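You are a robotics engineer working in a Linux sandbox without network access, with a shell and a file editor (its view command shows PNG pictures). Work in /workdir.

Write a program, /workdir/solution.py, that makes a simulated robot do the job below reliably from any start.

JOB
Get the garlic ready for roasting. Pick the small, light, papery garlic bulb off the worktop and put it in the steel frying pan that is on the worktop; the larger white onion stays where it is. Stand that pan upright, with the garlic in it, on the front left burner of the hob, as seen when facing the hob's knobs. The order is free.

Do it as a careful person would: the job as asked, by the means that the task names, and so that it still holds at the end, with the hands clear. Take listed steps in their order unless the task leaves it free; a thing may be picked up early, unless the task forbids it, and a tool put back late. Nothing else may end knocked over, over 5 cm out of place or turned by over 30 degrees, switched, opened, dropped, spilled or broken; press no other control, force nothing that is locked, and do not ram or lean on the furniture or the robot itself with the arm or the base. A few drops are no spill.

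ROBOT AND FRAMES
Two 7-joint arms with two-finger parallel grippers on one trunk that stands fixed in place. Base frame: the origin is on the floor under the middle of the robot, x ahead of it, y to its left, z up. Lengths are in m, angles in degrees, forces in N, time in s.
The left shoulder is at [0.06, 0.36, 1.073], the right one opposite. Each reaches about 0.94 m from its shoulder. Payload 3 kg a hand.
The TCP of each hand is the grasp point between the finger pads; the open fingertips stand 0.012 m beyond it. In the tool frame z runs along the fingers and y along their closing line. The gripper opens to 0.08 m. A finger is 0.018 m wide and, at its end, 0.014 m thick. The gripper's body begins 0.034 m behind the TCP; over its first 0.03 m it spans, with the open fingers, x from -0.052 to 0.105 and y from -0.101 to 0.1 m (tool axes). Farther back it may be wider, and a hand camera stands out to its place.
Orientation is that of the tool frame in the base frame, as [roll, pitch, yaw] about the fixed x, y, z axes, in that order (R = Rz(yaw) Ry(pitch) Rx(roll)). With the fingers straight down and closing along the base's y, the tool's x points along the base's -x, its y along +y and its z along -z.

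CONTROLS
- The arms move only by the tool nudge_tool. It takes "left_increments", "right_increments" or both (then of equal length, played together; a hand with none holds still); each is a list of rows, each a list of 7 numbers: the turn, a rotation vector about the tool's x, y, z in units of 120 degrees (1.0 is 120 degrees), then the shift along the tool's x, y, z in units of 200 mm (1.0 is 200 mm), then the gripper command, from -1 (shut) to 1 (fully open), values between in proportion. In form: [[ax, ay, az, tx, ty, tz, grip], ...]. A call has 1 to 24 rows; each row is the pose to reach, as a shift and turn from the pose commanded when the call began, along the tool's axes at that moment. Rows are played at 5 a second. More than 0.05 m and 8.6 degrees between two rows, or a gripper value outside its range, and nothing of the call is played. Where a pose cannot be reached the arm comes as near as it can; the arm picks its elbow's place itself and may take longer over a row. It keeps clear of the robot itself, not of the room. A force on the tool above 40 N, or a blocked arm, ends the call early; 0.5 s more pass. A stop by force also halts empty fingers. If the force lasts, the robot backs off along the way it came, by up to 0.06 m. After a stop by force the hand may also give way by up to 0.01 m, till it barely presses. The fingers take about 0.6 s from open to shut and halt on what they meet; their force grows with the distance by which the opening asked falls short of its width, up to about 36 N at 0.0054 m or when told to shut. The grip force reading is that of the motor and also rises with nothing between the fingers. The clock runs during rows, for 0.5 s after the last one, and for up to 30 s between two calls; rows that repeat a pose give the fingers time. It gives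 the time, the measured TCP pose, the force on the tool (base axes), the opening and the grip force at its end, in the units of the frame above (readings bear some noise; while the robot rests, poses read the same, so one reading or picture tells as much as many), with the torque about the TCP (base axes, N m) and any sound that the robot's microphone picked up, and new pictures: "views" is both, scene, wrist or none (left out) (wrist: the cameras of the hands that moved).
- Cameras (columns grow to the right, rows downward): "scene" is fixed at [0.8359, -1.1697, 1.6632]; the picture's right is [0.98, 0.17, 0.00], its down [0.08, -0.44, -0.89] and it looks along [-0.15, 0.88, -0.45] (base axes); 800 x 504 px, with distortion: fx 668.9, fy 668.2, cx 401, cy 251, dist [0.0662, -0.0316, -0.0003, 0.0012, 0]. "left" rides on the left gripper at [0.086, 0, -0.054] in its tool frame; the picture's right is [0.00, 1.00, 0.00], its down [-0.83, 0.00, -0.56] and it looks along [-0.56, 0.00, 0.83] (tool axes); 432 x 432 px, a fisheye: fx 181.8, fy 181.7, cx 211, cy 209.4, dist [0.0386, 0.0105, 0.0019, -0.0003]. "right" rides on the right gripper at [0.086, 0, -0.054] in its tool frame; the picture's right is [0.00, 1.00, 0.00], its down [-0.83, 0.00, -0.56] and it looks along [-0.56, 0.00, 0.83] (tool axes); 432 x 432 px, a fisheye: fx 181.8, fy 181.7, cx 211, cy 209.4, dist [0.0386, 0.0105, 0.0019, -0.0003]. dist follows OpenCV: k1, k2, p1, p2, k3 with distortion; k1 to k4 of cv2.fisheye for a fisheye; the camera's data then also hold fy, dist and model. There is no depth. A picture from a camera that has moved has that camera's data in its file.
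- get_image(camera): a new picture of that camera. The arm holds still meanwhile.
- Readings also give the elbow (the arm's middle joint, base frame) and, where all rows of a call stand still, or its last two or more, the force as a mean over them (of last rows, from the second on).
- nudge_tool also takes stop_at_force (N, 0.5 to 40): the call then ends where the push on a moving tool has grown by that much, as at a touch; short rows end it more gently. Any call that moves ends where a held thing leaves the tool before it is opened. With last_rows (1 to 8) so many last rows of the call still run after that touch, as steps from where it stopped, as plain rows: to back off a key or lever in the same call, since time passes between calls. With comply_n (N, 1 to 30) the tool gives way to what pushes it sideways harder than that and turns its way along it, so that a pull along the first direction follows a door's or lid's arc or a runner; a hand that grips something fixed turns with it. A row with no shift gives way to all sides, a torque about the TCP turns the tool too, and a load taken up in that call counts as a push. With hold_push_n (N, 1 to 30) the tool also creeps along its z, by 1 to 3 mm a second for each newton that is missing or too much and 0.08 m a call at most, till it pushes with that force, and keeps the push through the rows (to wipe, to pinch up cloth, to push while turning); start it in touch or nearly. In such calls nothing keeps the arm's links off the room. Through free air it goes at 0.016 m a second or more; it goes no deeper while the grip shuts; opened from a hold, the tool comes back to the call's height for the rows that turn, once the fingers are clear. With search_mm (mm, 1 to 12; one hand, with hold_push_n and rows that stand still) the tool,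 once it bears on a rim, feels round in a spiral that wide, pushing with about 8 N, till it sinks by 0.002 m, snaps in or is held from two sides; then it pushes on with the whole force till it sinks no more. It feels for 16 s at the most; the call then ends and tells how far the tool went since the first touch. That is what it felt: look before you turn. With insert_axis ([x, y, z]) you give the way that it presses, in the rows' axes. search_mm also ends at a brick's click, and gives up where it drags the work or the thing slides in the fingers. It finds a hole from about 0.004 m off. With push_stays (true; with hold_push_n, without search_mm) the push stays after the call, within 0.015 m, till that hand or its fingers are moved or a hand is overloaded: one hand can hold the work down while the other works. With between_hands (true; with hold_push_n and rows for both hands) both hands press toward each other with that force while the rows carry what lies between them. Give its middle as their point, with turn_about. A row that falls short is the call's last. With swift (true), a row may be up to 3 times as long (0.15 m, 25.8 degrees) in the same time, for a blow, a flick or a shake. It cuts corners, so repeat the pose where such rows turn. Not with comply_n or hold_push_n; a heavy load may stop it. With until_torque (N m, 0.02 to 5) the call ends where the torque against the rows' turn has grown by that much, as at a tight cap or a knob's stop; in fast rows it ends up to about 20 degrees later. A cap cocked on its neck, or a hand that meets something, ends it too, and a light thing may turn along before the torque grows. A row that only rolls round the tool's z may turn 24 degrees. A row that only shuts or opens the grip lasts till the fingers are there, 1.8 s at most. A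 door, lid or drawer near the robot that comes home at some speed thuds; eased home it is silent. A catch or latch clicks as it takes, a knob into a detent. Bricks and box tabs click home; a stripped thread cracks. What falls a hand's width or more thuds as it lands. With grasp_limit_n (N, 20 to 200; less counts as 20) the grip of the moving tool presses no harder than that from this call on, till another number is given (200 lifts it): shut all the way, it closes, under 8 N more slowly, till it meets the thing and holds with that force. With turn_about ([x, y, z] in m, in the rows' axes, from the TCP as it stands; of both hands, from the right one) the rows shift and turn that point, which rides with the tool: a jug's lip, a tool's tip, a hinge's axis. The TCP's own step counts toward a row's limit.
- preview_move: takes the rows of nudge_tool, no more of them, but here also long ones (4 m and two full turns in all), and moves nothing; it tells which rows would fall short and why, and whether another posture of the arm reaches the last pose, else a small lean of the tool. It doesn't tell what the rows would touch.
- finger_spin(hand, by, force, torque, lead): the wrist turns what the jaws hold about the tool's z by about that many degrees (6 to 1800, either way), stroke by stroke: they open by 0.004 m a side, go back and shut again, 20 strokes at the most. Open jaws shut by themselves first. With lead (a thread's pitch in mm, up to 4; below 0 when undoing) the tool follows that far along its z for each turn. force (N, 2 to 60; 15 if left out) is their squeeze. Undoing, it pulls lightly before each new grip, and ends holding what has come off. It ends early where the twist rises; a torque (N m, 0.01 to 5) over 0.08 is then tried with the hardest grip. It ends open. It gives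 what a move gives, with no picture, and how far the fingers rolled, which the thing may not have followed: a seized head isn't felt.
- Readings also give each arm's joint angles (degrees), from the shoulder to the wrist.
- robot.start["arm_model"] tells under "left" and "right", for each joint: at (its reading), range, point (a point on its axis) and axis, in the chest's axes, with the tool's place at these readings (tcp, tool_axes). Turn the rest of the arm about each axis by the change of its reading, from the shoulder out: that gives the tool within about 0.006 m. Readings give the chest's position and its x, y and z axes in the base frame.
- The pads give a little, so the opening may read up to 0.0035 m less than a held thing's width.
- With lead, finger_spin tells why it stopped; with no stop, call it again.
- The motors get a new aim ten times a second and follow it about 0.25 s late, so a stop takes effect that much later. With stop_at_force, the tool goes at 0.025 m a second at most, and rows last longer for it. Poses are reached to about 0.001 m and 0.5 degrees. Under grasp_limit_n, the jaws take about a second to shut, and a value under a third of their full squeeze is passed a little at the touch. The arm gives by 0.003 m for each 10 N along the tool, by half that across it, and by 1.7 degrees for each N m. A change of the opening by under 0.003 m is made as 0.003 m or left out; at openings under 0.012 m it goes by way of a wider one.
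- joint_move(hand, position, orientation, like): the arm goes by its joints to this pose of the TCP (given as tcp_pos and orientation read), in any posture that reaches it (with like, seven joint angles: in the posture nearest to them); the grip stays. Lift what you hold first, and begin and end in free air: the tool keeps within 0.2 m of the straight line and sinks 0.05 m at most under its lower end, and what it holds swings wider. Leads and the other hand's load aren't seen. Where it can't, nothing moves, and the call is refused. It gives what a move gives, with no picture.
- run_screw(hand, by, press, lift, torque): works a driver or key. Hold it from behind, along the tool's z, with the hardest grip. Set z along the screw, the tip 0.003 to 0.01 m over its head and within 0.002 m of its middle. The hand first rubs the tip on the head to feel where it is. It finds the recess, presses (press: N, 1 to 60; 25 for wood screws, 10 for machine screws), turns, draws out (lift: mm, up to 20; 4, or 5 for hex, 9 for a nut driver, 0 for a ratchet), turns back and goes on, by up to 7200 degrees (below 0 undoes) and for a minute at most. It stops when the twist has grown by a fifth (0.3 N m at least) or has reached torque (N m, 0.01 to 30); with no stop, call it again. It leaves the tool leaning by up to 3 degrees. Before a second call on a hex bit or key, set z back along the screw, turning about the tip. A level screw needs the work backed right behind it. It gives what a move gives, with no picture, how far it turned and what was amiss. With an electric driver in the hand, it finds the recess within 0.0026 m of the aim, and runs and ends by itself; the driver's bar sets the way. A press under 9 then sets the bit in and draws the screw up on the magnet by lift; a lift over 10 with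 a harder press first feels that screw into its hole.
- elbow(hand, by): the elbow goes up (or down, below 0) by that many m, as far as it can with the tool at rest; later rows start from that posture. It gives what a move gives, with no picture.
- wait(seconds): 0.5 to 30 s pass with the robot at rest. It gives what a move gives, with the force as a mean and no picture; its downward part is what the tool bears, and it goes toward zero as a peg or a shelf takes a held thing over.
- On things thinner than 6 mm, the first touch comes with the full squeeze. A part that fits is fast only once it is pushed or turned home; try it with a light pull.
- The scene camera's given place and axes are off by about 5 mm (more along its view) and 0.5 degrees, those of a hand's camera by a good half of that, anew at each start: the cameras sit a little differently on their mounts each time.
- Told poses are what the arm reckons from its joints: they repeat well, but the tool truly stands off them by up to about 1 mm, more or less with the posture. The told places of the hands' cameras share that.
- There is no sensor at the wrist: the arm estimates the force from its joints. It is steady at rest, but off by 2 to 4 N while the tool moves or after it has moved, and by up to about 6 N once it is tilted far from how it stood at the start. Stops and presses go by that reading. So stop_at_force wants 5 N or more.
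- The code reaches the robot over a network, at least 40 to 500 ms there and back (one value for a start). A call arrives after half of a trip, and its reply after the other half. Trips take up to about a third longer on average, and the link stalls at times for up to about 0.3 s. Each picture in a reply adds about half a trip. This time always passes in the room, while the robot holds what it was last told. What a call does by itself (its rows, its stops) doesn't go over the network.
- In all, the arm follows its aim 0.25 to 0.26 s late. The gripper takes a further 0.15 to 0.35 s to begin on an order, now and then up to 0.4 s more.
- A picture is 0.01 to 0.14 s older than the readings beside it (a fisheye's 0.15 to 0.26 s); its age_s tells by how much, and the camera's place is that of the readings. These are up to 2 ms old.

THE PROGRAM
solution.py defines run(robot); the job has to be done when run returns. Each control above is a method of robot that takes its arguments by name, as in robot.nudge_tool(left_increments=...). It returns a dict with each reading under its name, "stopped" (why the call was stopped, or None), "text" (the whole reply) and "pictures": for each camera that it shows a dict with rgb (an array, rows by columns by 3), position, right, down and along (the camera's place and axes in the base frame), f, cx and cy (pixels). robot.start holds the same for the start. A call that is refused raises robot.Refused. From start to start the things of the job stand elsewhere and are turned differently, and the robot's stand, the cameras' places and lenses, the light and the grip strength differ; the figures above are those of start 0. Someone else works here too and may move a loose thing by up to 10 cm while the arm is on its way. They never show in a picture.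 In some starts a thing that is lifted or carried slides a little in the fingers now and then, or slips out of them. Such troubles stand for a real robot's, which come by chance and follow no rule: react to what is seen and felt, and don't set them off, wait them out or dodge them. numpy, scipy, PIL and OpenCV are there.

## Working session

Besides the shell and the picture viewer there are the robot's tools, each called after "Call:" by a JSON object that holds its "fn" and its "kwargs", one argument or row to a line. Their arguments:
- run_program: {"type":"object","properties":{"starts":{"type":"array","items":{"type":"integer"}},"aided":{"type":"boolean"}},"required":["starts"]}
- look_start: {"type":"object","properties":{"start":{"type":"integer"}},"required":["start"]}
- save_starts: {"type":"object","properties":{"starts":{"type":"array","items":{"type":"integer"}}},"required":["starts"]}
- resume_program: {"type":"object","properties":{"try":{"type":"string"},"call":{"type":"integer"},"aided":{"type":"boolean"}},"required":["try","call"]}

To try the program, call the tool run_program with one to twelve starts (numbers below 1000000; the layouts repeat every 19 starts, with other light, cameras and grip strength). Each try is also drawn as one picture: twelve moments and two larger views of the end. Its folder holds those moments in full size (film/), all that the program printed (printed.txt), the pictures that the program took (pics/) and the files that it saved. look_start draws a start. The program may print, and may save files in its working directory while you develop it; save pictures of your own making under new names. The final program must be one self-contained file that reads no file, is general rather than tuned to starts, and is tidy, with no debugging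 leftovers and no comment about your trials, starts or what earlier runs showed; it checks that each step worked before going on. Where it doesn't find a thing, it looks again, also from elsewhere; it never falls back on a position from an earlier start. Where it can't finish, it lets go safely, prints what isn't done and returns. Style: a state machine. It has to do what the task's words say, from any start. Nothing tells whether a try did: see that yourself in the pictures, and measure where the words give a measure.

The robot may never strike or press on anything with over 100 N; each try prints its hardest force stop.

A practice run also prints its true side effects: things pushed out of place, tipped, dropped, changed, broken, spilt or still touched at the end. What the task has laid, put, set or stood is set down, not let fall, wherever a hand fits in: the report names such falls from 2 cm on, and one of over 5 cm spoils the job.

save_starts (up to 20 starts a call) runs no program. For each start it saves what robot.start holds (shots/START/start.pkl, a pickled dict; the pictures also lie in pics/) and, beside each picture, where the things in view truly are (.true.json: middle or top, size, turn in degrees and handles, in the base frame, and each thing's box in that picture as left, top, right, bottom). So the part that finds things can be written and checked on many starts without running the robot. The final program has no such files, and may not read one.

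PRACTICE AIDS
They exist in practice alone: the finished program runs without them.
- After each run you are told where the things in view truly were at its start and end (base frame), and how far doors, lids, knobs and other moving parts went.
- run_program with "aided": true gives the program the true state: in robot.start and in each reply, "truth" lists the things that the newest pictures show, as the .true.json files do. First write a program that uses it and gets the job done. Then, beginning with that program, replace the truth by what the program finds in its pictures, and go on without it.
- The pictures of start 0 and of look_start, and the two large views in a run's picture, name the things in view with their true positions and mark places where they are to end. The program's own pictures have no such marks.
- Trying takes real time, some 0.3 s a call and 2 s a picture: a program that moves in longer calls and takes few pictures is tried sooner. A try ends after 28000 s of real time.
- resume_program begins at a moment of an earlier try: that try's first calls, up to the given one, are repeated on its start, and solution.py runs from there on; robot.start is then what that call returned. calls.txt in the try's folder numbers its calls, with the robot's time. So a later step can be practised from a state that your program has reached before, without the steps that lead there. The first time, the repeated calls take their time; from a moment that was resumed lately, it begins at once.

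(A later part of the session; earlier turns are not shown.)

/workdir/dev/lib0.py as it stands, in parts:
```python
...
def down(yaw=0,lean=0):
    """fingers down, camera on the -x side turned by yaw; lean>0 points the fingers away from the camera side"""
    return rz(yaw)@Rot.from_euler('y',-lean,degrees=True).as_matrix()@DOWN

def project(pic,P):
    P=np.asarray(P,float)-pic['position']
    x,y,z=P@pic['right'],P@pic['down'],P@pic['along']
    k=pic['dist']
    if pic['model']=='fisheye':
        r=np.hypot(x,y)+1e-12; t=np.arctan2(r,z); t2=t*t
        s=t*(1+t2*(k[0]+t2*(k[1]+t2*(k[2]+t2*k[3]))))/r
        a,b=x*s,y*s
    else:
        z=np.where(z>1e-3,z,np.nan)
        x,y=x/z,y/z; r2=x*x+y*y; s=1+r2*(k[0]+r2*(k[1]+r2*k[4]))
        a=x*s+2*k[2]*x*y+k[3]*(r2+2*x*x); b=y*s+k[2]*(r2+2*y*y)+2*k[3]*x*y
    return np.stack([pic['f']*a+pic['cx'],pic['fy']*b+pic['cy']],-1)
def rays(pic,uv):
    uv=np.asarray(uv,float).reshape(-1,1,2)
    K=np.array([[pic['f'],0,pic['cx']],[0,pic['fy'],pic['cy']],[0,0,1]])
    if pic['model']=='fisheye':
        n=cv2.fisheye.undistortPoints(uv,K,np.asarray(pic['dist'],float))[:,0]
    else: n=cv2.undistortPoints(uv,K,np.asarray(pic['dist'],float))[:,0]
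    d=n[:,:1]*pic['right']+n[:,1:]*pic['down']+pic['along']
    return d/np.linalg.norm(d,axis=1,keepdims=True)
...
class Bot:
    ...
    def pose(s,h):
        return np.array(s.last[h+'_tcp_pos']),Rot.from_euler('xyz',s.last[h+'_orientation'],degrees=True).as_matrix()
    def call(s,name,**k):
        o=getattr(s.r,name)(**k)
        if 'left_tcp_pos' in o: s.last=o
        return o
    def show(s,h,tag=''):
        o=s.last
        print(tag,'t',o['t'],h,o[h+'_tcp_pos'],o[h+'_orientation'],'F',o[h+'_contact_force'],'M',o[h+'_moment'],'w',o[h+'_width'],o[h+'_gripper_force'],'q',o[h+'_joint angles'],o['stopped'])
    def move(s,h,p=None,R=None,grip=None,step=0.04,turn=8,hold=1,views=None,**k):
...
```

View /tmp/w.jpg

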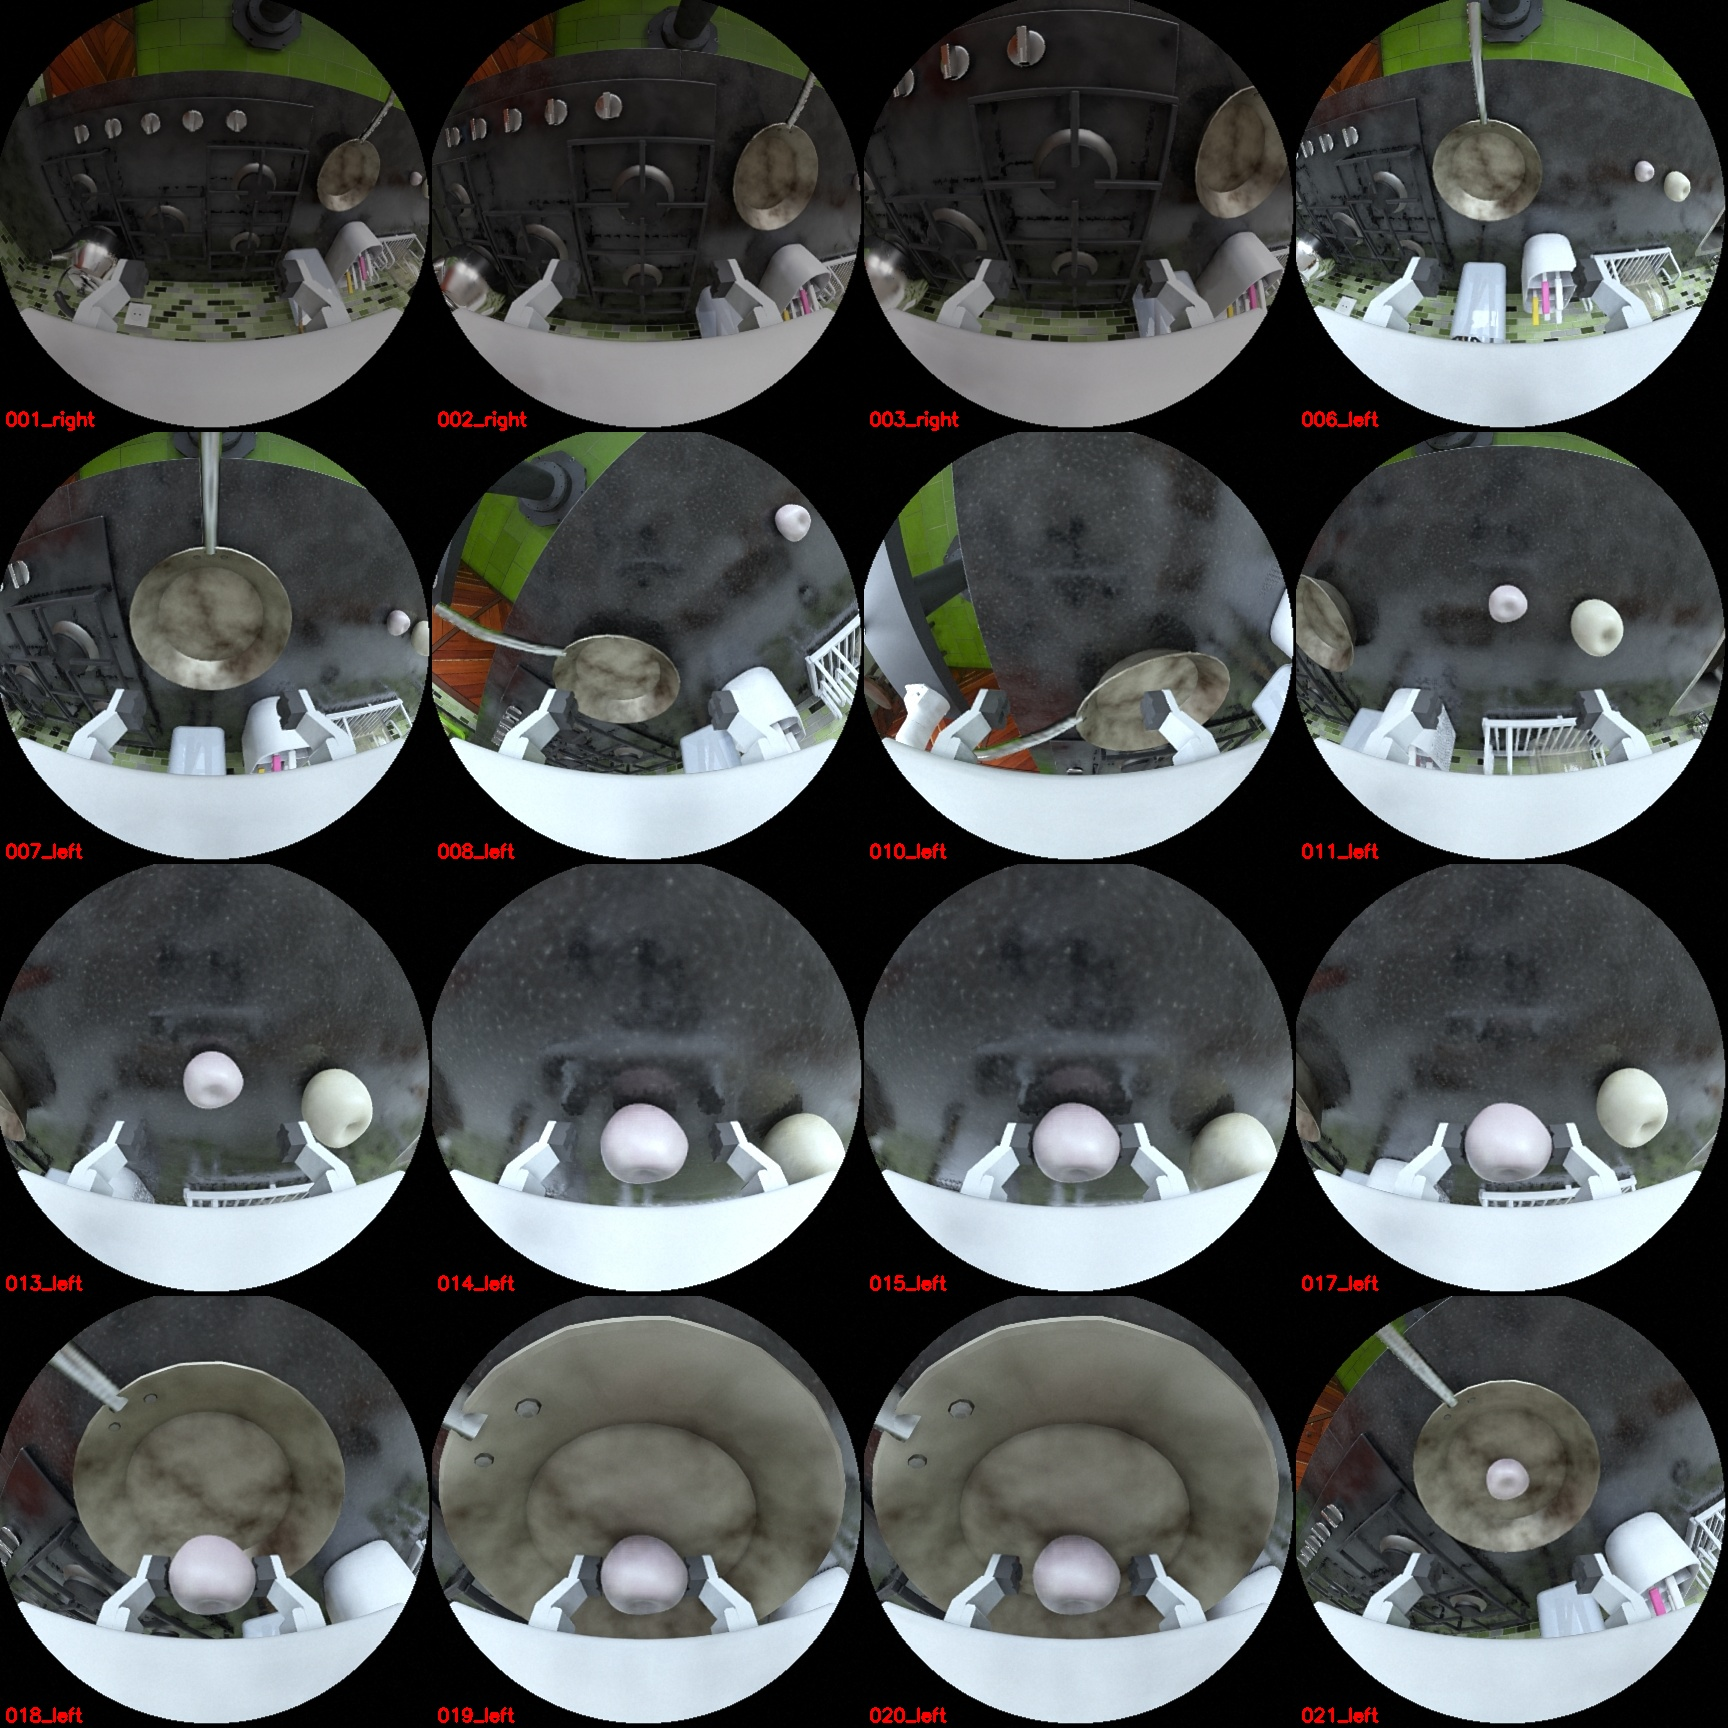

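```bash
cd /workdir/dev; cat > util.py <<'E'
import json, cv2, numpy as np, glob, pickle
def load(f):
    f=f[:-4] if f.endswith('.png') else f
    p=json.load(open(f+'.json'))
    for k in ['position','right','down','along','dist']: p[k]=np.array(p[k],float)
    p['rgb']=cv2.imread(f+'.png')[...,::-1].copy()
    return p
def grid(ims,n,out,bgr=False):
    h=max(i.shape[0] for i in ims); w=max(i.shape[1] for i in ims)
    ims=[cv2.copyMakeBorder(i if i.ndim==3 else cv2.cvtColor(i,cv2.COLOR_GRAY2BGR),0,h-i.shape[0]+2,0,w-i.shape[1]+2,0) for i in ims]
    while len(ims)%n: ims.append(np.zeros_like(ims[0]))
    m=np.vstack([np.hstack(ims[i:i+n]) for i in range(0,len(ims),n)])
    cv2.imwrite(out,m if bgr else m[...,::-1])
def truth(s):
    th={}
    for c in ['scene','left','right']:
        for t in json.load(open(f'/workdir/shots/{s%19}/pics/000_{c}.true.json'))['things']: th[t['name']]=t
    return th
E
cat > /tmp/a.py <<'E'
import sys; sys.path.insert(0,'/workdir/dev')
from lib0 import *; from util import *
from scipy.optimize import least_squares
D='/workdir/runs/002_start3/pics/'
# rim fit by multi-view edges
pics=[load(D+n) for n in ['006_left','007_left','008_left','018_left','021_left','002_right']]
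c=np.array([0.735,-0.02]); par=np.array([0.735,-0.02,0.98,0.092])
ang=np.radians(np.arange(0,360,3))
def circ(p,dr=0): return np.stack([p[0]+(p[3]+dr)*np.cos(ang),p[1]+(p[3]+dr)*np.sin(ang),np.full_like(ang,p[2])],-1)
from scipy.ndimage import map_coordinates
for it,w in enumerate([0.015,0.008,0.005,0.004]):
    O=[];Dn=[]
    for pic in pics:
        g=cv2.GaussianBlur(np.log(pic['rgb'].astype(np.float32)[...,:2].mean(2)+10),(0,0),0.7)
        drs=np.arange(-w,w,0.0003)
        uv=np.stack([project(pic,circ(par,d)) for d in drs],1)
        v=map_coordinates(g,[uv[...,1],uv[...,0]],order=1)
        gr=-np.gradient(v,axis=1); k=gr.argmax(1)
        e=uv[np.arange(len(ang)),k]; ok=(e[:,1]<250)&(gr.max(1)>0.02)
        d=rays(pic,e[ok]); O.append(np.tile(pic['position'],(len(d),1))); Dn.append(d)
    O=np.vstack(O);Dn=np.vstack(Dn)
    def res(p):
        X=O+Dn*((p[2]-O[:,2])/Dn[:,2])[:,None]; return np.hypot(X[:,0]-p[0],X[:,1]-p[1])-p[3]
    r=least_squares(res,par,loss='cauchy',f_scale=0.001); par=r.x; print(par,np.median(abs(r.fun)))
# side view of handle: vertical plane y=-0.02
ims=[]
for n in ['008_left','010_left','022_scene','000_scene','002_right','007_left']:
    pic=load(D+n)
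    res=0.0005
    if n=='007_left':
        Z,X=np.meshgrid(np.arange(-0.09,0.05,res),np.arange(0.46,0.85,res),indexing='ij')
        P=np.stack([X,Z,np.full_like(X,1.01)],-1)
    else:
        Z,X=np.meshgrid(np.arange(1.07,0.93,-res),np.arange(0.46,0.85,res),indexing='ij')
        P=np.stack([X,np.full_like(X,-0.02),Z],-1)
    uv=project(pic,P).astype(np.float32)
    im=cv2.remap(pic['rgb'],uv[...,0],uv[...,1],cv2.INTER_CUBIC)
    im=(255*(im/255.)**0.7).astype(np.uint8)
    for k,z in enumerate(np.arange(1.07,0.93,-0.02)):
        im[k*40,::4]=(255,255,0); cv2.putText(im,'%.2f'%z,(740,k*40+12),0,0.4,(255,255,0))
    for r in np.arange(0,0.27,0.02):
        j=int((0.735-r-0.46)/res); im[::4,j]=(255,255,0); cv2.putText(im,'%.2f'%r,(j-14,275),0,0.35,(255,255,0))
    ims.append(im)
grid(ims,2,'/tmp/w.png')
E
python3 /tmp/a.py
```

```text
[ 0.72885177 -0.01870727  0.98195853  0.09876589] 0.0005532689616974118
[ 0.7288532  -0.01872689  0.98191986  0.09879698] 0.0005312211532744679
[ 0.72886385 -0.01872896  0.98190899  0.09881007] 0.0005202766179478527
[ 0.72884096 -0.01873516  0.98193078  0.09879453] 0.0005184032119842363Traceback (most recent call last):
  File "/tmp/a.py", line 40, in <module>
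    im[k*40,::4]=(255,255,0); cv2.putText(im,'%.2f'%z,(740,k*40+12),0,0.4,(255,255,0))
    ~~^^^^^^^^^^
IndexError: index 280 is out of bounds for axis 0 with size 280
```

View /tmp/w.png

```text
The path /tmp/w.png does not exist. Please provide a valid path.
```

```bash
cd /workdir/dev; sed -i 's/np.arange(1.07,0.93,-0.02)/np.arange(1.07,0.94,-0.02)/; s/0\.735-r/0.729-r/; s/full_like(X,-0.02)/full_like(X,-0.019)/' /tmp/a.py; python3 /tmp/a.py >/dev/null
```

```text
(no output)
```

View /tmp/w.png

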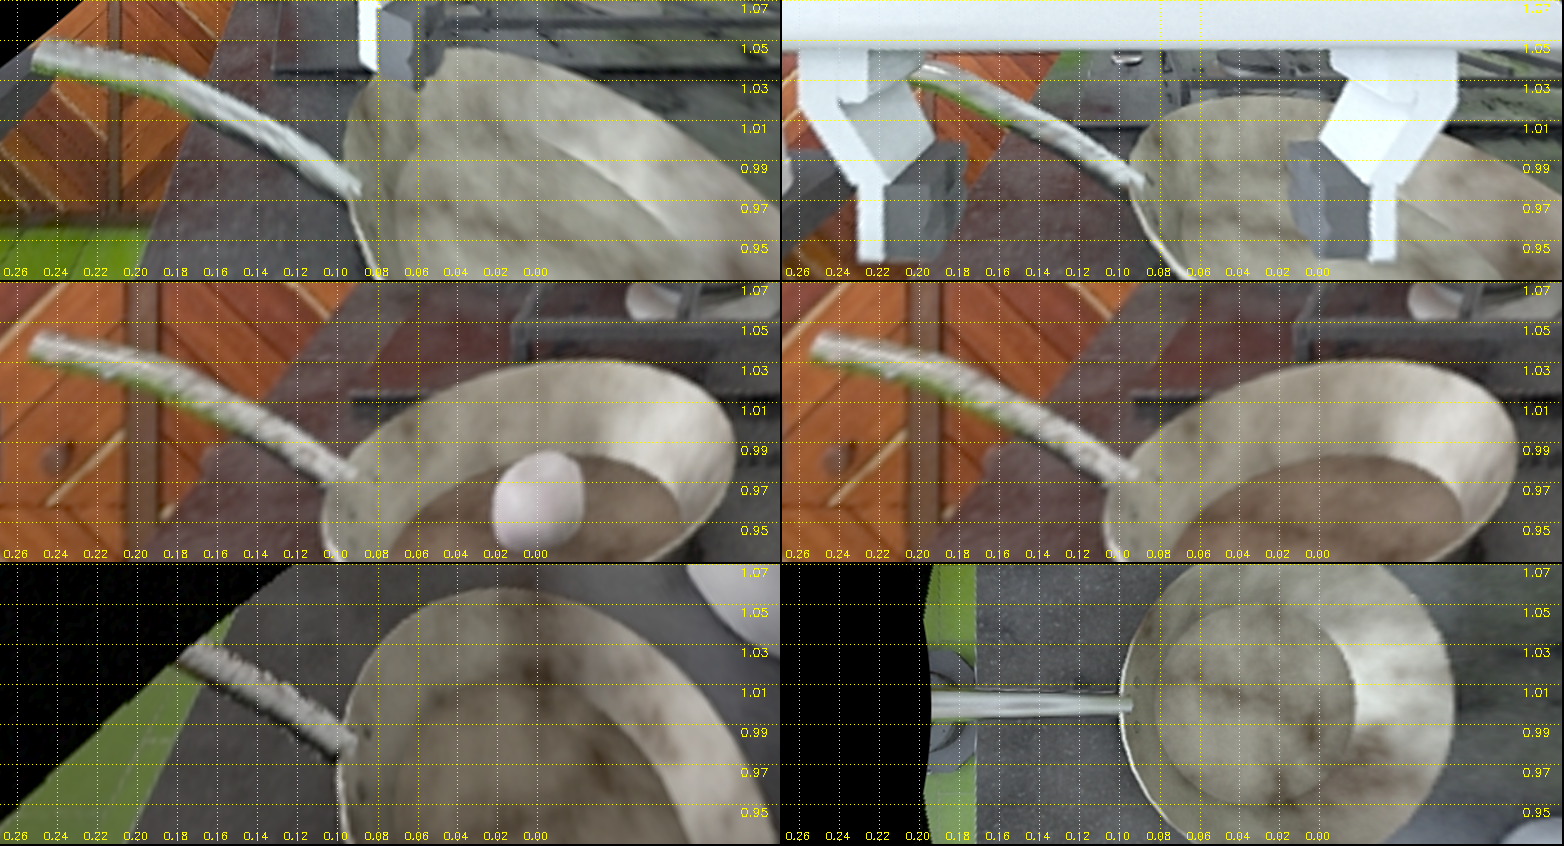

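```bash
cd /workdir/dev; cat > exp2.py <<'E'
def tp(o):
    for t in o['truth']:
        if t['name'] in('garlic','steel frying pan'): print('     ',t['name'],t['centre'],t['yaw'],t['tilt'],t['foot_top_z'])
def run(robot):
    b=Bot(robot); h='right'
    c=np.array([0.729,-0.019,0]); u=np.array([-1.,0,0])
    R=down(0,-15); p=c+0.125*u+[0,0,0.997]
    b.move(h,p-0.08*R[:,2],R,grip=0.0,views='wrist'); b.show(h)
    b.move(h,p,R,step=0.01,stop_at_force=8,views='both'); b.show(h)
    o=b.move(h,grip=-1,hold=4,views='both'); b.show(h); tp(o)
    o=b.move(h,p+[0,0,0.02],R,step=0.005,hold=3,views='both'); b.show(h); tp(o)
    o=b.move(h,p+[0,0,0.075],R,step=0.01,hold=3,views='both'); b.show(h); tp(o)
    b.call('wait',seconds=5); b.show(h)
    o=b.move(h,p+[0.046,-0.241,0.075],R,step=0.02,hold=3,views='both'); b.show(h); tp(o)
    o=b.move(h,p+[0.046,-0.241,0.045],R,step=0.003,stop_at_force=8,views='both'); b.show(h); tp(o)
    o=b.move(h,grip=0,hold=3,views='both'); b.show(h); tp(o)
    o=b.move(h,b.pose(h)[0]-0.1*R[:,2],R,views='both'); b.show(h); tp(o)
E
cat lib0.py exp2.py > ../solution.py
```

```text
(no output)
```

Call:
{"fn": "resume_program", "kwargs": {
  "try": "002_start3",
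  "call": 18,
  "aided": true
}}

```text
start 3: the program ran to its end; ended at 72 s after 10 calls; force stops 0; side effects: none; picture: runs/003_start3/film.png
truly, at the start (base frame, m): garlic middle [0.717, 0.313, 0.959], turned -126.0 degrees; steel frying pan middle [0.654, -0.02, 0.996], turned 180.0 degrees; front left burner top [0.775, -0.26, 0.99], turned 180.0 degrees; front left burner knob middle [0.63, -0.31, 0.96], turned to 0.0 degrees (shut 0.0, open 160.0); back left burner knob middle [0.63, -0.395, 0.96], turned to 0.0 degrees (shut 0.0, open 160.0); middle burner knob middle [0.63, -0.48, 0.96], turned to 0.0 degrees (shut 0.0, open 160.0); front right burner knob middle [0.63, -0.565, 0.96], turned to 0.0 degrees (shut 0.0, open 160.0); left hob grate middle [0.867, -0.263, 0.97], turned -90.0 degrees
truly, at the end (base frame, m): garlic middle [0.766, -0.282, 1.018], turned 171.0 degrees; steel frying pan middle [0.722, -0.249, 1.045], turned -169.0 degrees; front left burner top [0.791, -0.275, 0.99], turned -179.0 degrees; front left burner knob middle [0.63, -0.31, 0.96], turned to 0.0 degrees (shut 0.0, open 160.0); back left burner knob middle [0.63, -0.395, 0.96], turned to 0.0 degrees (shut 0.0, open 160.0); left hob grate middle [0.883, -0.276, 0.97], turned -89.0 degrees; middle burner knob middle [0.63, -0.48, 0.96], turned to 0.0 degrees (shut 0.0, open 160.0); middle hob grate middle [0.897, -0.489, 0.97], turned -89.0 degrees; front right burner knob middle [0.63, -0.565, 0.96], turned to 0.0 degrees (shut 0.0, open 160.0); onion middle [0.74, 0.43, 0.97], turned 180.0 degrees; turner middle [1.029, -0.07, 1.095], turned 180.0 degrees; back right burner knob middle [0.63, -0.65, 0.96], turned to 0.0 degrees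 (shut 0.0, open 160.0)
truly, parts that move: front left burner knob turns from 0 (shut) to 160 (open) degrees: 0 at the start, 0 to 0 on the way, 0 at the end; back left burner knob turns from 0 (shut) to 160 (open) degrees: 0 at the start, 0 to 0 on the way, 0 at the end; middle burner knob turns from 0 (shut) to 160 (open) degrees: 0 at the start, 0 to 0 on the way, 0 at the end; front right burner knob turns from 0 (shut) to 160 (open) degrees: 0 at the start, 0 to 0 on the way, 0 at the end; back right burner knob turns from 0 (shut) to 160 (open) degrees: 0 at the start, 0 to 0 on the way, 0 at the end; blender rotor turns from 0 (shut) to 360 (open) degrees: -0 at the start, -0 to -0 on the way, -0 at the end; oven temperature knob turns from 0 (shut) to 210 (open) degrees: 0 at the start, 0 to 0 on the way, 0 at the end; oven timer knob turns from 0 (shut) to 240 (open) degrees: 0 at the start, 0 to 0 on the way, 0 at the end
, -15.2, 180.0] F [0.3, 2.7, -1.2] M [-0.25, 0.13, -0.08] w 0.04 0.1 q [18.5, 28.8, 14.1, 88.1, 1.3, 76.7, 31.3] None
 t 51.1 right [0.6039, -0.019, 0.9974] [180.0, -15.2, 179.9] F [-0.1, 2.6, -1.2] M [-0.43, -0.06, -0.17] w 0.0147 36.9 q [18.6, 28.8, 14.1, 88.1, 1.3, 76.8, 31.4] None
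      garlic [0.733, -0.021, 0.966] -157.0 0 [0.947, 0.984]
      steel frying pan [0.654, -0.019, 0.996] 180.0 0 [0.94, 1.051]
 t 53.3 right [0.6037, -0.0191, 1.0169] [179.7, -15.0, -179.6] F [-1.5, 3.1, -6.8] M [-0.25, 0.06, -0.08] w 0.0147 37.2 q [18.4, 27.8, 14.2, 86.8, 1.4, 78.9, 31.0] None
      garlic [0.743, -0.017, 0.972] -152.0 41 [0.939, 1.006]
      steel frying pan [0.654, -0.019, 1.01] -180.0 6 [0.937, 1.083]
 t 55.9 right [0.6041, -0.0192, 1.0716] [-179.8, -15.1, 179.7] F [0.4, 2.3, -10.1] M [-0.19, 0.65, -0.13] w 0.0149 37.0 q [18.7, 26.2, 14.3, 81.0, 1.6, 86.4, 32.2] None
      garlic [0.779, -0.019, 0.992] -45.0 139 [0.958, 1.027]
      steel frying pan [0.652, -0.019, 1.056] 180.0 16 [0.955, 1.157]
 t 61.7 right [0.604, -0.0192, 1.0715] [-179.7, -15.1, 179.7] F [0.4, 2.4, -10.1] M [-0.19, 0.66, -0.12] w 0.0149 37.5 q [18.7, 26.2, 14.3, 81.0, 1.6, 86.4, 32.2] None
 t 65.5 right [0.65, -0.2579, 1.0775] [178.4, -13.6, -178.7] F [-2.0, 6.2, 2.6] M [0.74, 0.2, 0.49] w 0.0165 36.8 q [3.1, 17.1, 6.5, 92.7, 1.6, 83.5, 8.0] None
      garlic [0.735, -0.118, 0.993] 145.0 33 [0.96, 1.025]
      steel frying pan [0.692, -0.22, 1.065] -130.0 24 [0.937, 1.193]
 t 67.7 right [0.6489, -0.2598, 1.0595] [179.7, -13.9, -179.6] F [1.2, 1.9, -3.7] M [-0.1, 0.13, -0.12] w 0.0 29.0 q [3.5, 17.6, 6.2, 94.5, 0.7, 81.6, 9.1] stopped in row 7 (right hand): the force on the tool changed by as much as was asked; the commanded pose now lies on the row's line, as far along as the tool got
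      garlic [0.83, -0.188, 1.015] 93.0 29 [0.984, 1.045]
      steel frying pan [0.721, -0.249, 1.056] -169.0 6 [0.98, 1.132]
 t 69.7 right [0.649, -0.2598, 1.0579] [179.3, -14.5, -179.5] F [-0.5, 1.8, -2.9] M [-0.13, -0.01, -0.08] w 0.04 0.0 q [3.3, 18.1, 6.2, 94.1, 1.0, 82.1, 8.9] None
      garlic [0.828, -0.191, 1.015] 94.0 35 [0.982, 1.048]
      steel frying pan [0.722, -0.262, 1.054] -164.0 5 [0.983, 1.125]
 t 71.3 right [0.6748, -0.2597, 1.1556] [180.0, -15.0, -179.7] F [-0.4, -0.7, 1.6] M [0.05, -0.08, -0.21] w 0.04 0.1 q [4.0, 23.5, 6.1, 71.8, 0.1, 99.7, 9.6] None
      garlic [0.747, -0.261, 1.019] 178.0 119 [0.984, 1.054]
      steel frying pan [0.722, -0.249, 1.045] -169.0 0 [0.99, 1.101]
```

```bash
cd /workdir/dev; cat > sheet.py <<'E'
import sys; sys.path.insert(0,'/workdir/dev')
from util import *
import os
def sheet(run,pat,out='/tmp/w.jpg',n=4,scale=1,crop=None,sel=None):
    fs=sorted(glob.glob(f'/workdir/runs/{run}/pics/{pat}.png'))
    if sel is not None: fs=fs[sel]
    ims=[]
    for f in fs:
        im=cv2.imread(f)
        if crop: im=im[crop[1]:crop[3],crop[0]:crop[2]]
        im=cv2.resize(im,None,fx=scale,fy=scale,interpolation=cv2.INTER_CUBIC if scale>1 else cv2.INTER_AREA)
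        cv2.putText(im,os.path.basename(f)[:-4],(5,im.shape[0]-6),0,0.5,(0,0,255),1); ims.append(im)
    grid(ims,n,out,bgr=True); print(len(fs))
E
python3 -c "
from sheet import *
sheet('003_start3','*scene',n=3,scale=1.3,crop=(180,60,580,380),sel=slice(-9,-3))"
```

```text
6
```

View /tmp/w.jpg

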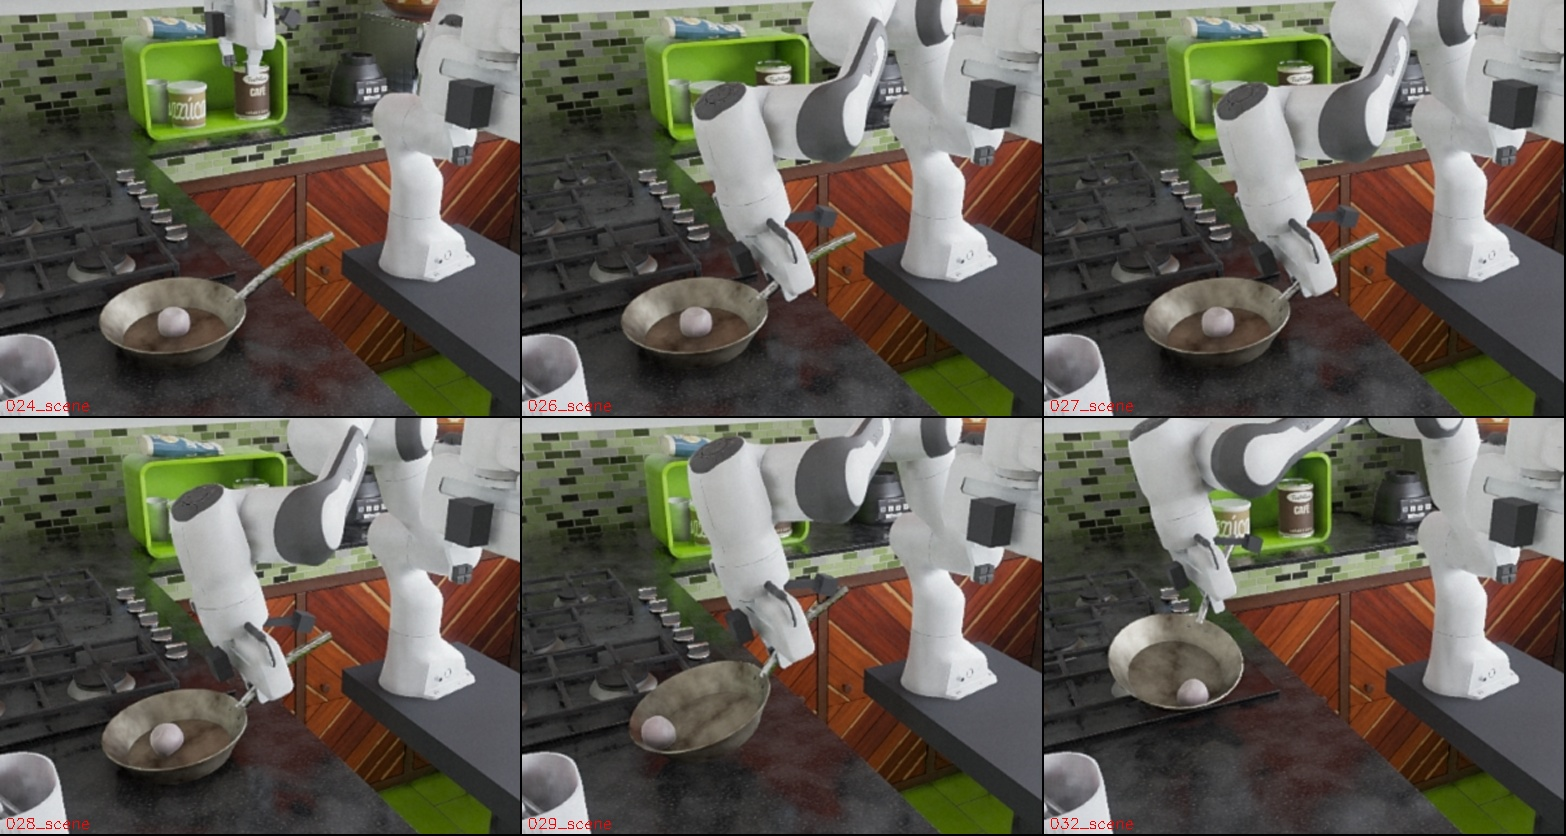

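```bash
cd /workdir/dev; cat > exp3.py <<'E'
def tp(o):
    for t in o['truth']:
        if t['name'] in('garlic','steel frying pan'): print('     ',t['name'],t['centre'],t['yaw'],t['tilt'],t['foot_top_z'])
def run(robot):
    b=Bot(robot); h='right'
    c=np.array([0.729,-0.019,0]); u=np.array([-1.,0,0])
    b.move('left',[0.58,0.26,1.06],down(-90,10))
    b.move(h,[0.55,-0.15,1.2],down(90))
    R=down(180,0); p=c+0.122*u+[0,0,0.994]
    b.move(h,p+[0,0,0.08],R,grip=0.0,views='wrist'); b.show(h)
    b.move(h,p,R,step=0.01,stop_at_force=8,views='both'); b.show(h)
    o=b.move(h,grip=-1,hold=4,views='both'); b.show(h); tp(o); robot.get_image(camera='left')
    o=b.move(h,p+[0,0,0.02],R,step=0.005,hold=3,views='both'); b.show(h); tp(o)
    o=b.move(h,p+[0,0,0.075],R,step=0.01,hold=3,views='both'); b.show(h); tp(o); robot.get_image(camera='left')
    b.call('wait',seconds=10); b.show(h)
    o=b.move(h,p+[0,0,0.075],down(180,8),turn=2,hold=3,views='both'); b.show(h); tp(o); robot.get_image(camera='left')
    o=b.move(h,p+[0,0,0.03],R,step=0.01,turn=2); b.show(h)
    for dz in [0.02,0.015,0.01,0.005,0.002,0,-0.002,-0.005]:
        b.move(h,p+[0,0,dz],R,step=0.005,hold=3); b.show(h)
    o=b.move(h,grip=0,hold=3,views='both'); b.show(h); tp(o)
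E
cat lib0.py exp3.py > ../solution.py
```

```text
(no output)
```

Call:
{"fn": "resume_program", "kwargs": {
  "try": "002_start3",
  "call": 18,
  "aided": true
}}

```text
start 3: the program ran to its end; ended at 95 s after 22 calls; force stops 0; side effects: none; picture: runs/004_start3/film.png
truly, at the start (base frame, m): garlic middle [0.717, 0.313, 0.959], turned -126.0 degrees; steel frying pan middle [0.654, -0.02, 0.996], turned 180.0 degrees; front left burner top [0.775, -0.26, 0.99], turned 180.0 degrees; front left burner knob middle [0.63, -0.31, 0.96], turned to 0.0 degrees (shut 0.0, open 160.0); back left burner knob middle [0.63, -0.395, 0.96], turned to 0.0 degrees (shut 0.0, open 160.0); middle burner knob middle [0.63, -0.48, 0.96], turned to 0.0 degrees (shut 0.0, open 160.0); front right burner knob middle [0.63, -0.565, 0.96], turned to 0.0 degrees (shut 0.0, open 160.0); left hob grate middle [0.867, -0.263, 0.97], turned -90.0 degrees
truly, at the end (base frame, m): garlic middle [0.792, -0.019, 0.967], turned -48.0 degrees; steel frying pan middle [0.653, -0.019, 0.996], turned -180.0 degrees; front left burner top [0.775, -0.26, 0.99], turned 180.0 degrees; onion middle [0.74, 0.43, 0.97], turned 180.0 degrees; front left burner knob middle [0.63, -0.31, 0.96], turned to 0.0 degrees (shut 0.0, open 160.0); left hob grate middle [0.867, -0.263, 0.97], turned -90.0 degrees; fork middle [0.949, 0.103, 1.026], turned 180.0 degrees; back left burner knob middle [0.63, -0.395, 0.96], turned to 0.0 degrees (shut 0.0, open 160.0); spoon middle [0.948, 0.135, 1.022], turned 180.0 degrees; cutlery caddy middle [1.005, 0.12, 0.997], turned 180.0 degrees; spoon middle [1.019, 0.117, 1.02], turned -179.0 degrees; turner middle [1.029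, -0.07, 1.095], turned 180.0 degrees; fork middle [1.019, 0.088, 1.027], turned 180.0 degrees
truly, parts that move: front left burner knob turns from 0 (shut) to 160 (open) degrees: 0 at the start, 0 to 0 on the way, 0 at the end; back left burner knob turns from 0 (shut) to 160 (open) degrees: 0 at the start, 0 to 0 on the way, 0 at the end; middle burner knob turns from 0 (shut) to 160 (open) degrees: 0 at the start, 0 to 0 on the way, 0 at the end; front right burner knob turns from 0 (shut) to 160 (open) degrees: 0 at the start, 0 to 0 on the way, 0 at the end
 M [-0.19, 0.56, -0.08] w 0.0149 37.0 q [21.1, 17.3, 12.4, 96.4, -4.1, 66.6, -145.3] None
      garlic [0.742, -0.019, 1.023] -153.0 43 [0.989, 1.056]
      steel frying pan [0.654, -0.019, 1.063] 180.0 7 [0.986, 1.14]
 t 74.1 right [0.6072, -0.0189, 1.0679] [180.0, -0.2, -0.2] F [0.3, 2.1, -7.3] M [-0.2, 0.55, -0.08] w 0.0149 37.1 q [21.1, 17.3, 12.4, 96.4, -4.1, 66.6, -145.3] None
 t 76.3 right [0.6073, -0.019, 1.0693] [-180.0, 8.1, -0.1] F [-0.4, 0.9, -7.0] M [-0.02, 0.51, -0.12] w 0.0149 37.0 q [20.0, 22.0, 13.0, 88.1, -0.5, 77.2, -147.4] None
      garlic [0.779, -0.019, 0.993] -44.0 158 [0.964, 1.023]
      steel frying pan [0.653, -0.019, 1.057] 180.0 15 [0.957, 1.158]
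 t 78.5 right [0.6068, -0.0191, 1.024] [-180.0, 0.3, 0.0] F [-1.2, 1.7, -5.9] M [-0.09, 0.48, -0.03] w 0.0149 36.6 q [20.8, 19.5, 12.5, 99.8, -4.6, 61.6, -145.1] None
 t 80.4 right [0.6076, -0.0187, 1.0154] [-180.0, -1.1, 0.0] F [0.0, 0.5, -0.7] M [-0.02, -0.12, -0.18] w 0.0149 37.0 q [21.0, 19.4, 12.4, 101.4, -5.5, 58.8, -144.5] None
 t 82.0 right [0.6069, -0.0193, 1.0096] [180.0, -0.5, 0.0] F [-0.3, -0.1, -0.6] M [0.11, -0.28, -0.02] w 0.0149 36.6 q [20.8, 19.9, 12.5, 101.5, -5.2, 58.7, -144.8] None
 t 83.7 right [0.6066, -0.0187, 1.0045] [180.0, 0.1, 0.0] F [0.2, 0.1, -0.6] M [0.07, -0.21, -0.17] w 0.0149 36.6 q [20.8, 20.5, 12.5, 101.3, -5.1, 58.7, -144.8] None
 t 85.3 right [0.6075, -0.0191, 0.9982] [180.0, 0.3, 0.0] F [-1.5, 0.9, -2.9] M [-0.01, -0.17, -0.11] w 0.0149 37.3 q [22.7, 21.0, 10.3, 101.4, -4.2, 58.3, -145.5] None
 t 86.7 right [0.607, -0.0189, 0.9964] [179.8, -0.2, 0.0] F [0.6, 1.9, -3.1] M [-0.21, -0.41, -0.09] w 0.0149 37.3 q [22.9, 20.8, 10.2, 101.9, -4.6, 57.6, -145.1] None
 t 88.2 right [0.6066, -0.0187, 0.9951] [179.8, 0.0, -0.1] F [-1.4, 2.4, 1.5] M [-0.26, 0.03, -0.01] w 0.0149 37.1 q [22.9, 21.0, 10.2, 101.8, -4.5, 57.6, -145.1] None
 t 89.6 right [0.6066, -0.0189, 0.995] [-179.9, 0.0, -0.1] F [-2.5, 1.9, 7.1] M [-0.5, -0.11, -0.12] w 0.0149 36.6 q [22.7, 21.0, 10.3, 102.0, -4.3, 57.4, -145.2] None
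 t 91.3 right [0.6067, -0.0189, 0.9946] [-179.8, -0.3, 0.1] F [-7.0, -1.2, 17.1] M [-0.3, -0.34, -0.21] w 0.0149 37.0 q [22.7, 20.9, 10.4, 102.2, -4.4, 56.9, -145.3] None
 t 94.4 right [0.6063, -0.0193, 0.9952] [-179.6, -0.8, 0.0] F [0.0, 1.2, 0.0] M [-0.07, 0.05, -0.06] w 0.0398 0.1 q [22.6, 20.4, 10.4, 103.0, -4.5, 56.1, -145.2] None
      garlic [0.792, -0.019, 0.967] -48.0 144 [0.933, 1.002]
      steel frying pan [0.653, -0.019, 0.996] -180.0 0 [0.94, 1.051]
```

```bash
cd /workdir/dev; cut -c1-200 ../runs/004_start3/printed.txt; python3 -c "
from sheet import *
D='/workdir/runs/004_start3/pics/'
import os; print(sorted(f for f in os.listdir(D) if f.endswith('png'))[-18:])
fs=sorted(glob.glob(D+'*left.png'))[-3:]+sorted(glob.glob(D+'*right.png'))[-5:-1]
ims=[cv2.imread(f) for f in fs]+[cv2.imread('/workdir/runs/003_start3/pics/029_right.png')]
grid(ims,4,'/tmp/w.jpg',bgr=True)"
```

```text
 t 51.5 right [0.6072, -0.0195, 1.0744] [179.9, -0.2, -0.2] F [-0.3, 1.9, -0.3] M [-0.18, 0.03, -0.17] w 0.04 0.1 q [21.9, 17.0, 11.4, 95.7, -3.8, 67.5, -145.6] None
 t 55.6 right [0.6075, -0.0182, 0.9944] [179.9, -0.1, 0.3] F [0.4, 2.0, -1.1] M [-0.1, -0.02, -0.07] w 0.04 0.1 q [21.7, 21.2, 11.6, 101.8, -5.1, 57.4, -145.0] None
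 t 58.0 right [0.6073, -0.0184, 0.9947] [179.8, -0.1, 0.1] F [-1.7, 1.5, -0.4] M [-0.23, -0.42, -0.17] w 0.0149 36.8 q [21.8, 21.2, 11.5, 101.7, -5.2, 57.6, -144.8] None
      garlic [0.732, -0.019, 0.966] -156.0 0 [0.947, 0.984]
      steel frying pan [0.654, -0.018, 0.996] 180.0 0 [0.94, 1.051]
 t 60.5 right [0.6058, -0.0189, 1.014] [-179.7, 0.1, 0.3] F [0.0, 1.6, -6.0] M [-0.08, 0.36, -0.16] w 0.0149 37.0 q [21.3, 19.7, 11.9, 101.0, -4.3, 59.7, -145.6] None
      garlic [0.742, -0.018, 0.972] -154.0 41 [0.939, 1.006]
      steel frying pan [0.653, -0.019, 1.01] -180.0 6 [0.937, 1.083]
 t 63.1 right [0.6073, -0.0189, 1.0679] [180.0, -0.2, -0.2] F [0.3, 2.1, -7.4] M [-0.19, 0.56, -0.08] w 0.0149 37.0 q [21.1, 17.3, 12.4, 96.4, -4.1, 66.6, -145.3] None
      garlic [0.742, -0.019, 1.023] -153.0 43 [0.989, 1.056]
      steel frying pan [0.654, -0.019, 1.063] 180.0 7 [0.986, 1.14]
 t 74.1 right [0.6072, -0.0189, 1.0679] [180.0, -0.2, -0.2] F [0.3, 2.1, -7.3] M [-0.2, 0.55, -0.08] w 0.0149 37.1 q [21.1, 17.3, 12.4, 96.4, -4.1, 66.6, -145.3] None
 t 76.3 right [0.6073, -0.019, 1.0693] [-180.0, 8.1, -0.1] F [-0.4, 0.9, -7.0] M [-0.02, 0.51, -0.12] w 0.0149 37.0 q [20.0, 22.0, 13.0, 88.1, -0.5, 77.2, -147.4] None
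      garlic [0.779, -0.019, 0.993] -44.0 158 [0.964, 1.023]
      steel frying pan [0.653, -0.019, 1.057] 180.0 15 [0.957, 1.158]
 t 78.5 right [0.6068, -0.0191, 1.024] [-180.0, 0.3, 0.0] F [-1.2, 1.7, -5.9] M [-0.09, 0.48, -0.03] w 0.0149 36.6 q [20.8, 19.5, 12.5, 99.8, -4.6, 61.6, -145.1] None
 t 80.4 right [0.6076, -0.0187, 1.0154] [-180.0, -1.1, 0.0] F [0.0, 0.5, -0.7] M [-0.02, -0.12, -0.18] w 0.0149 37.0 q [21.0, 19.4, 12.4, 101.4, -5.5, 58.8, -144.5] None
 t 82.0 right [0.6069, -0.0193, 1.0096] [180.0, -0.5, 0.0] F [-0.3, -0.1, -0.6] M [0.11, -0.28, -0.02] w 0.0149 36.6 q [20.8, 19.9, 12.5, 101.5, -5.2, 58.7, -144.8] None
 t 83.7 right [0.6066, -0.0187, 1.0045] [180.0, 0.1, 0.0] F [0.2, 0.1, -0.6] M [0.07, -0.21, -0.17] w 0.0149 36.6 q [20.8, 20.5, 12.5, 101.3, -5.1, 58.7, -144.8] None
 t 85.3 right [0.6075, -0.0191, 0.9982] [180.0, 0.3, 0.0] F [-1.5, 0.9, -2.9] M [-0.01, -0.17, -0.11] w 0.0149 37.3 q [22.7, 21.0, 10.3, 101.4, -4.2, 58.3, -145.5] None
 t 86.7 right [0.607, -0.0189, 0.9964] [179.8, -0.2, 0.0] F [0.6, 1.9, -3.1] M [-0.21, -0.41, -0.09] w 0.0149 37.3 q [22.9, 20.8, 10.2, 101.9, -4.6, 57.6, -145.1] None
 t 88.2 right [0.6066, -0.0187, 0.9951] [179.8, 0.0, -0.1] F [-1.4, 2.4, 1.5] M [-0.26, 0.03, -0.01] w 0.0149 37.1 q [22.9, 21.0, 10.2, 101.8, -4.5, 57.6, -145.1] None
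 t 89.6 right [0.6066, -0.0189, 0.995] [-179.9, 0.0, -0.1] F [-2.5, 1.9, 7.1] M [-0.5, -0.11, -0.12] w 0.0149 36.6 q [22.7, 21.0, 10.3, 102.0, -4.3, 57.4, -145.2] None
 t 91.3 right [0.6067, -0.0189, 0.9946] [-179.8, -0.3, 0.1] F [-7.0, -1.2, 17.1] M [-0.3, -0.34, -0.21] w 0.0149 37.0 q [22.7, 20.9, 10.4, 102.2, -4.4, 56.9, -145.3] None
 t 94.4 right [0.6063, -0.0193, 0.9952] [-179.6, -0.8, 0.0] F [0.0, 1.2, 0.0] M [-0.07, 0.05, -0.06] w 0.0398 0.1 q [22.6, 20.4, 10.4, 103.0, -4.5, 56.1, -145.2] None
      garlic [0.792, -0.019, 0.967] -48.0 144 [0.933, 1.002]
      steel frying pan [0.653, -0.019, 0.996] -180.0 0 [0.94, 1.051]
['025_left.png', '025_scene.png', '029_right.png', '030_right.png', '030_scene.png', '031_right.png', '031_scene.png', '032_left.png', '033_right.png', '033_scene.png', '034_right.png', '034_scene.png', '035_left.png', '038_right.png', '038_scene.png', '039_left.png', '051_right.png', '051_scene.png']
```

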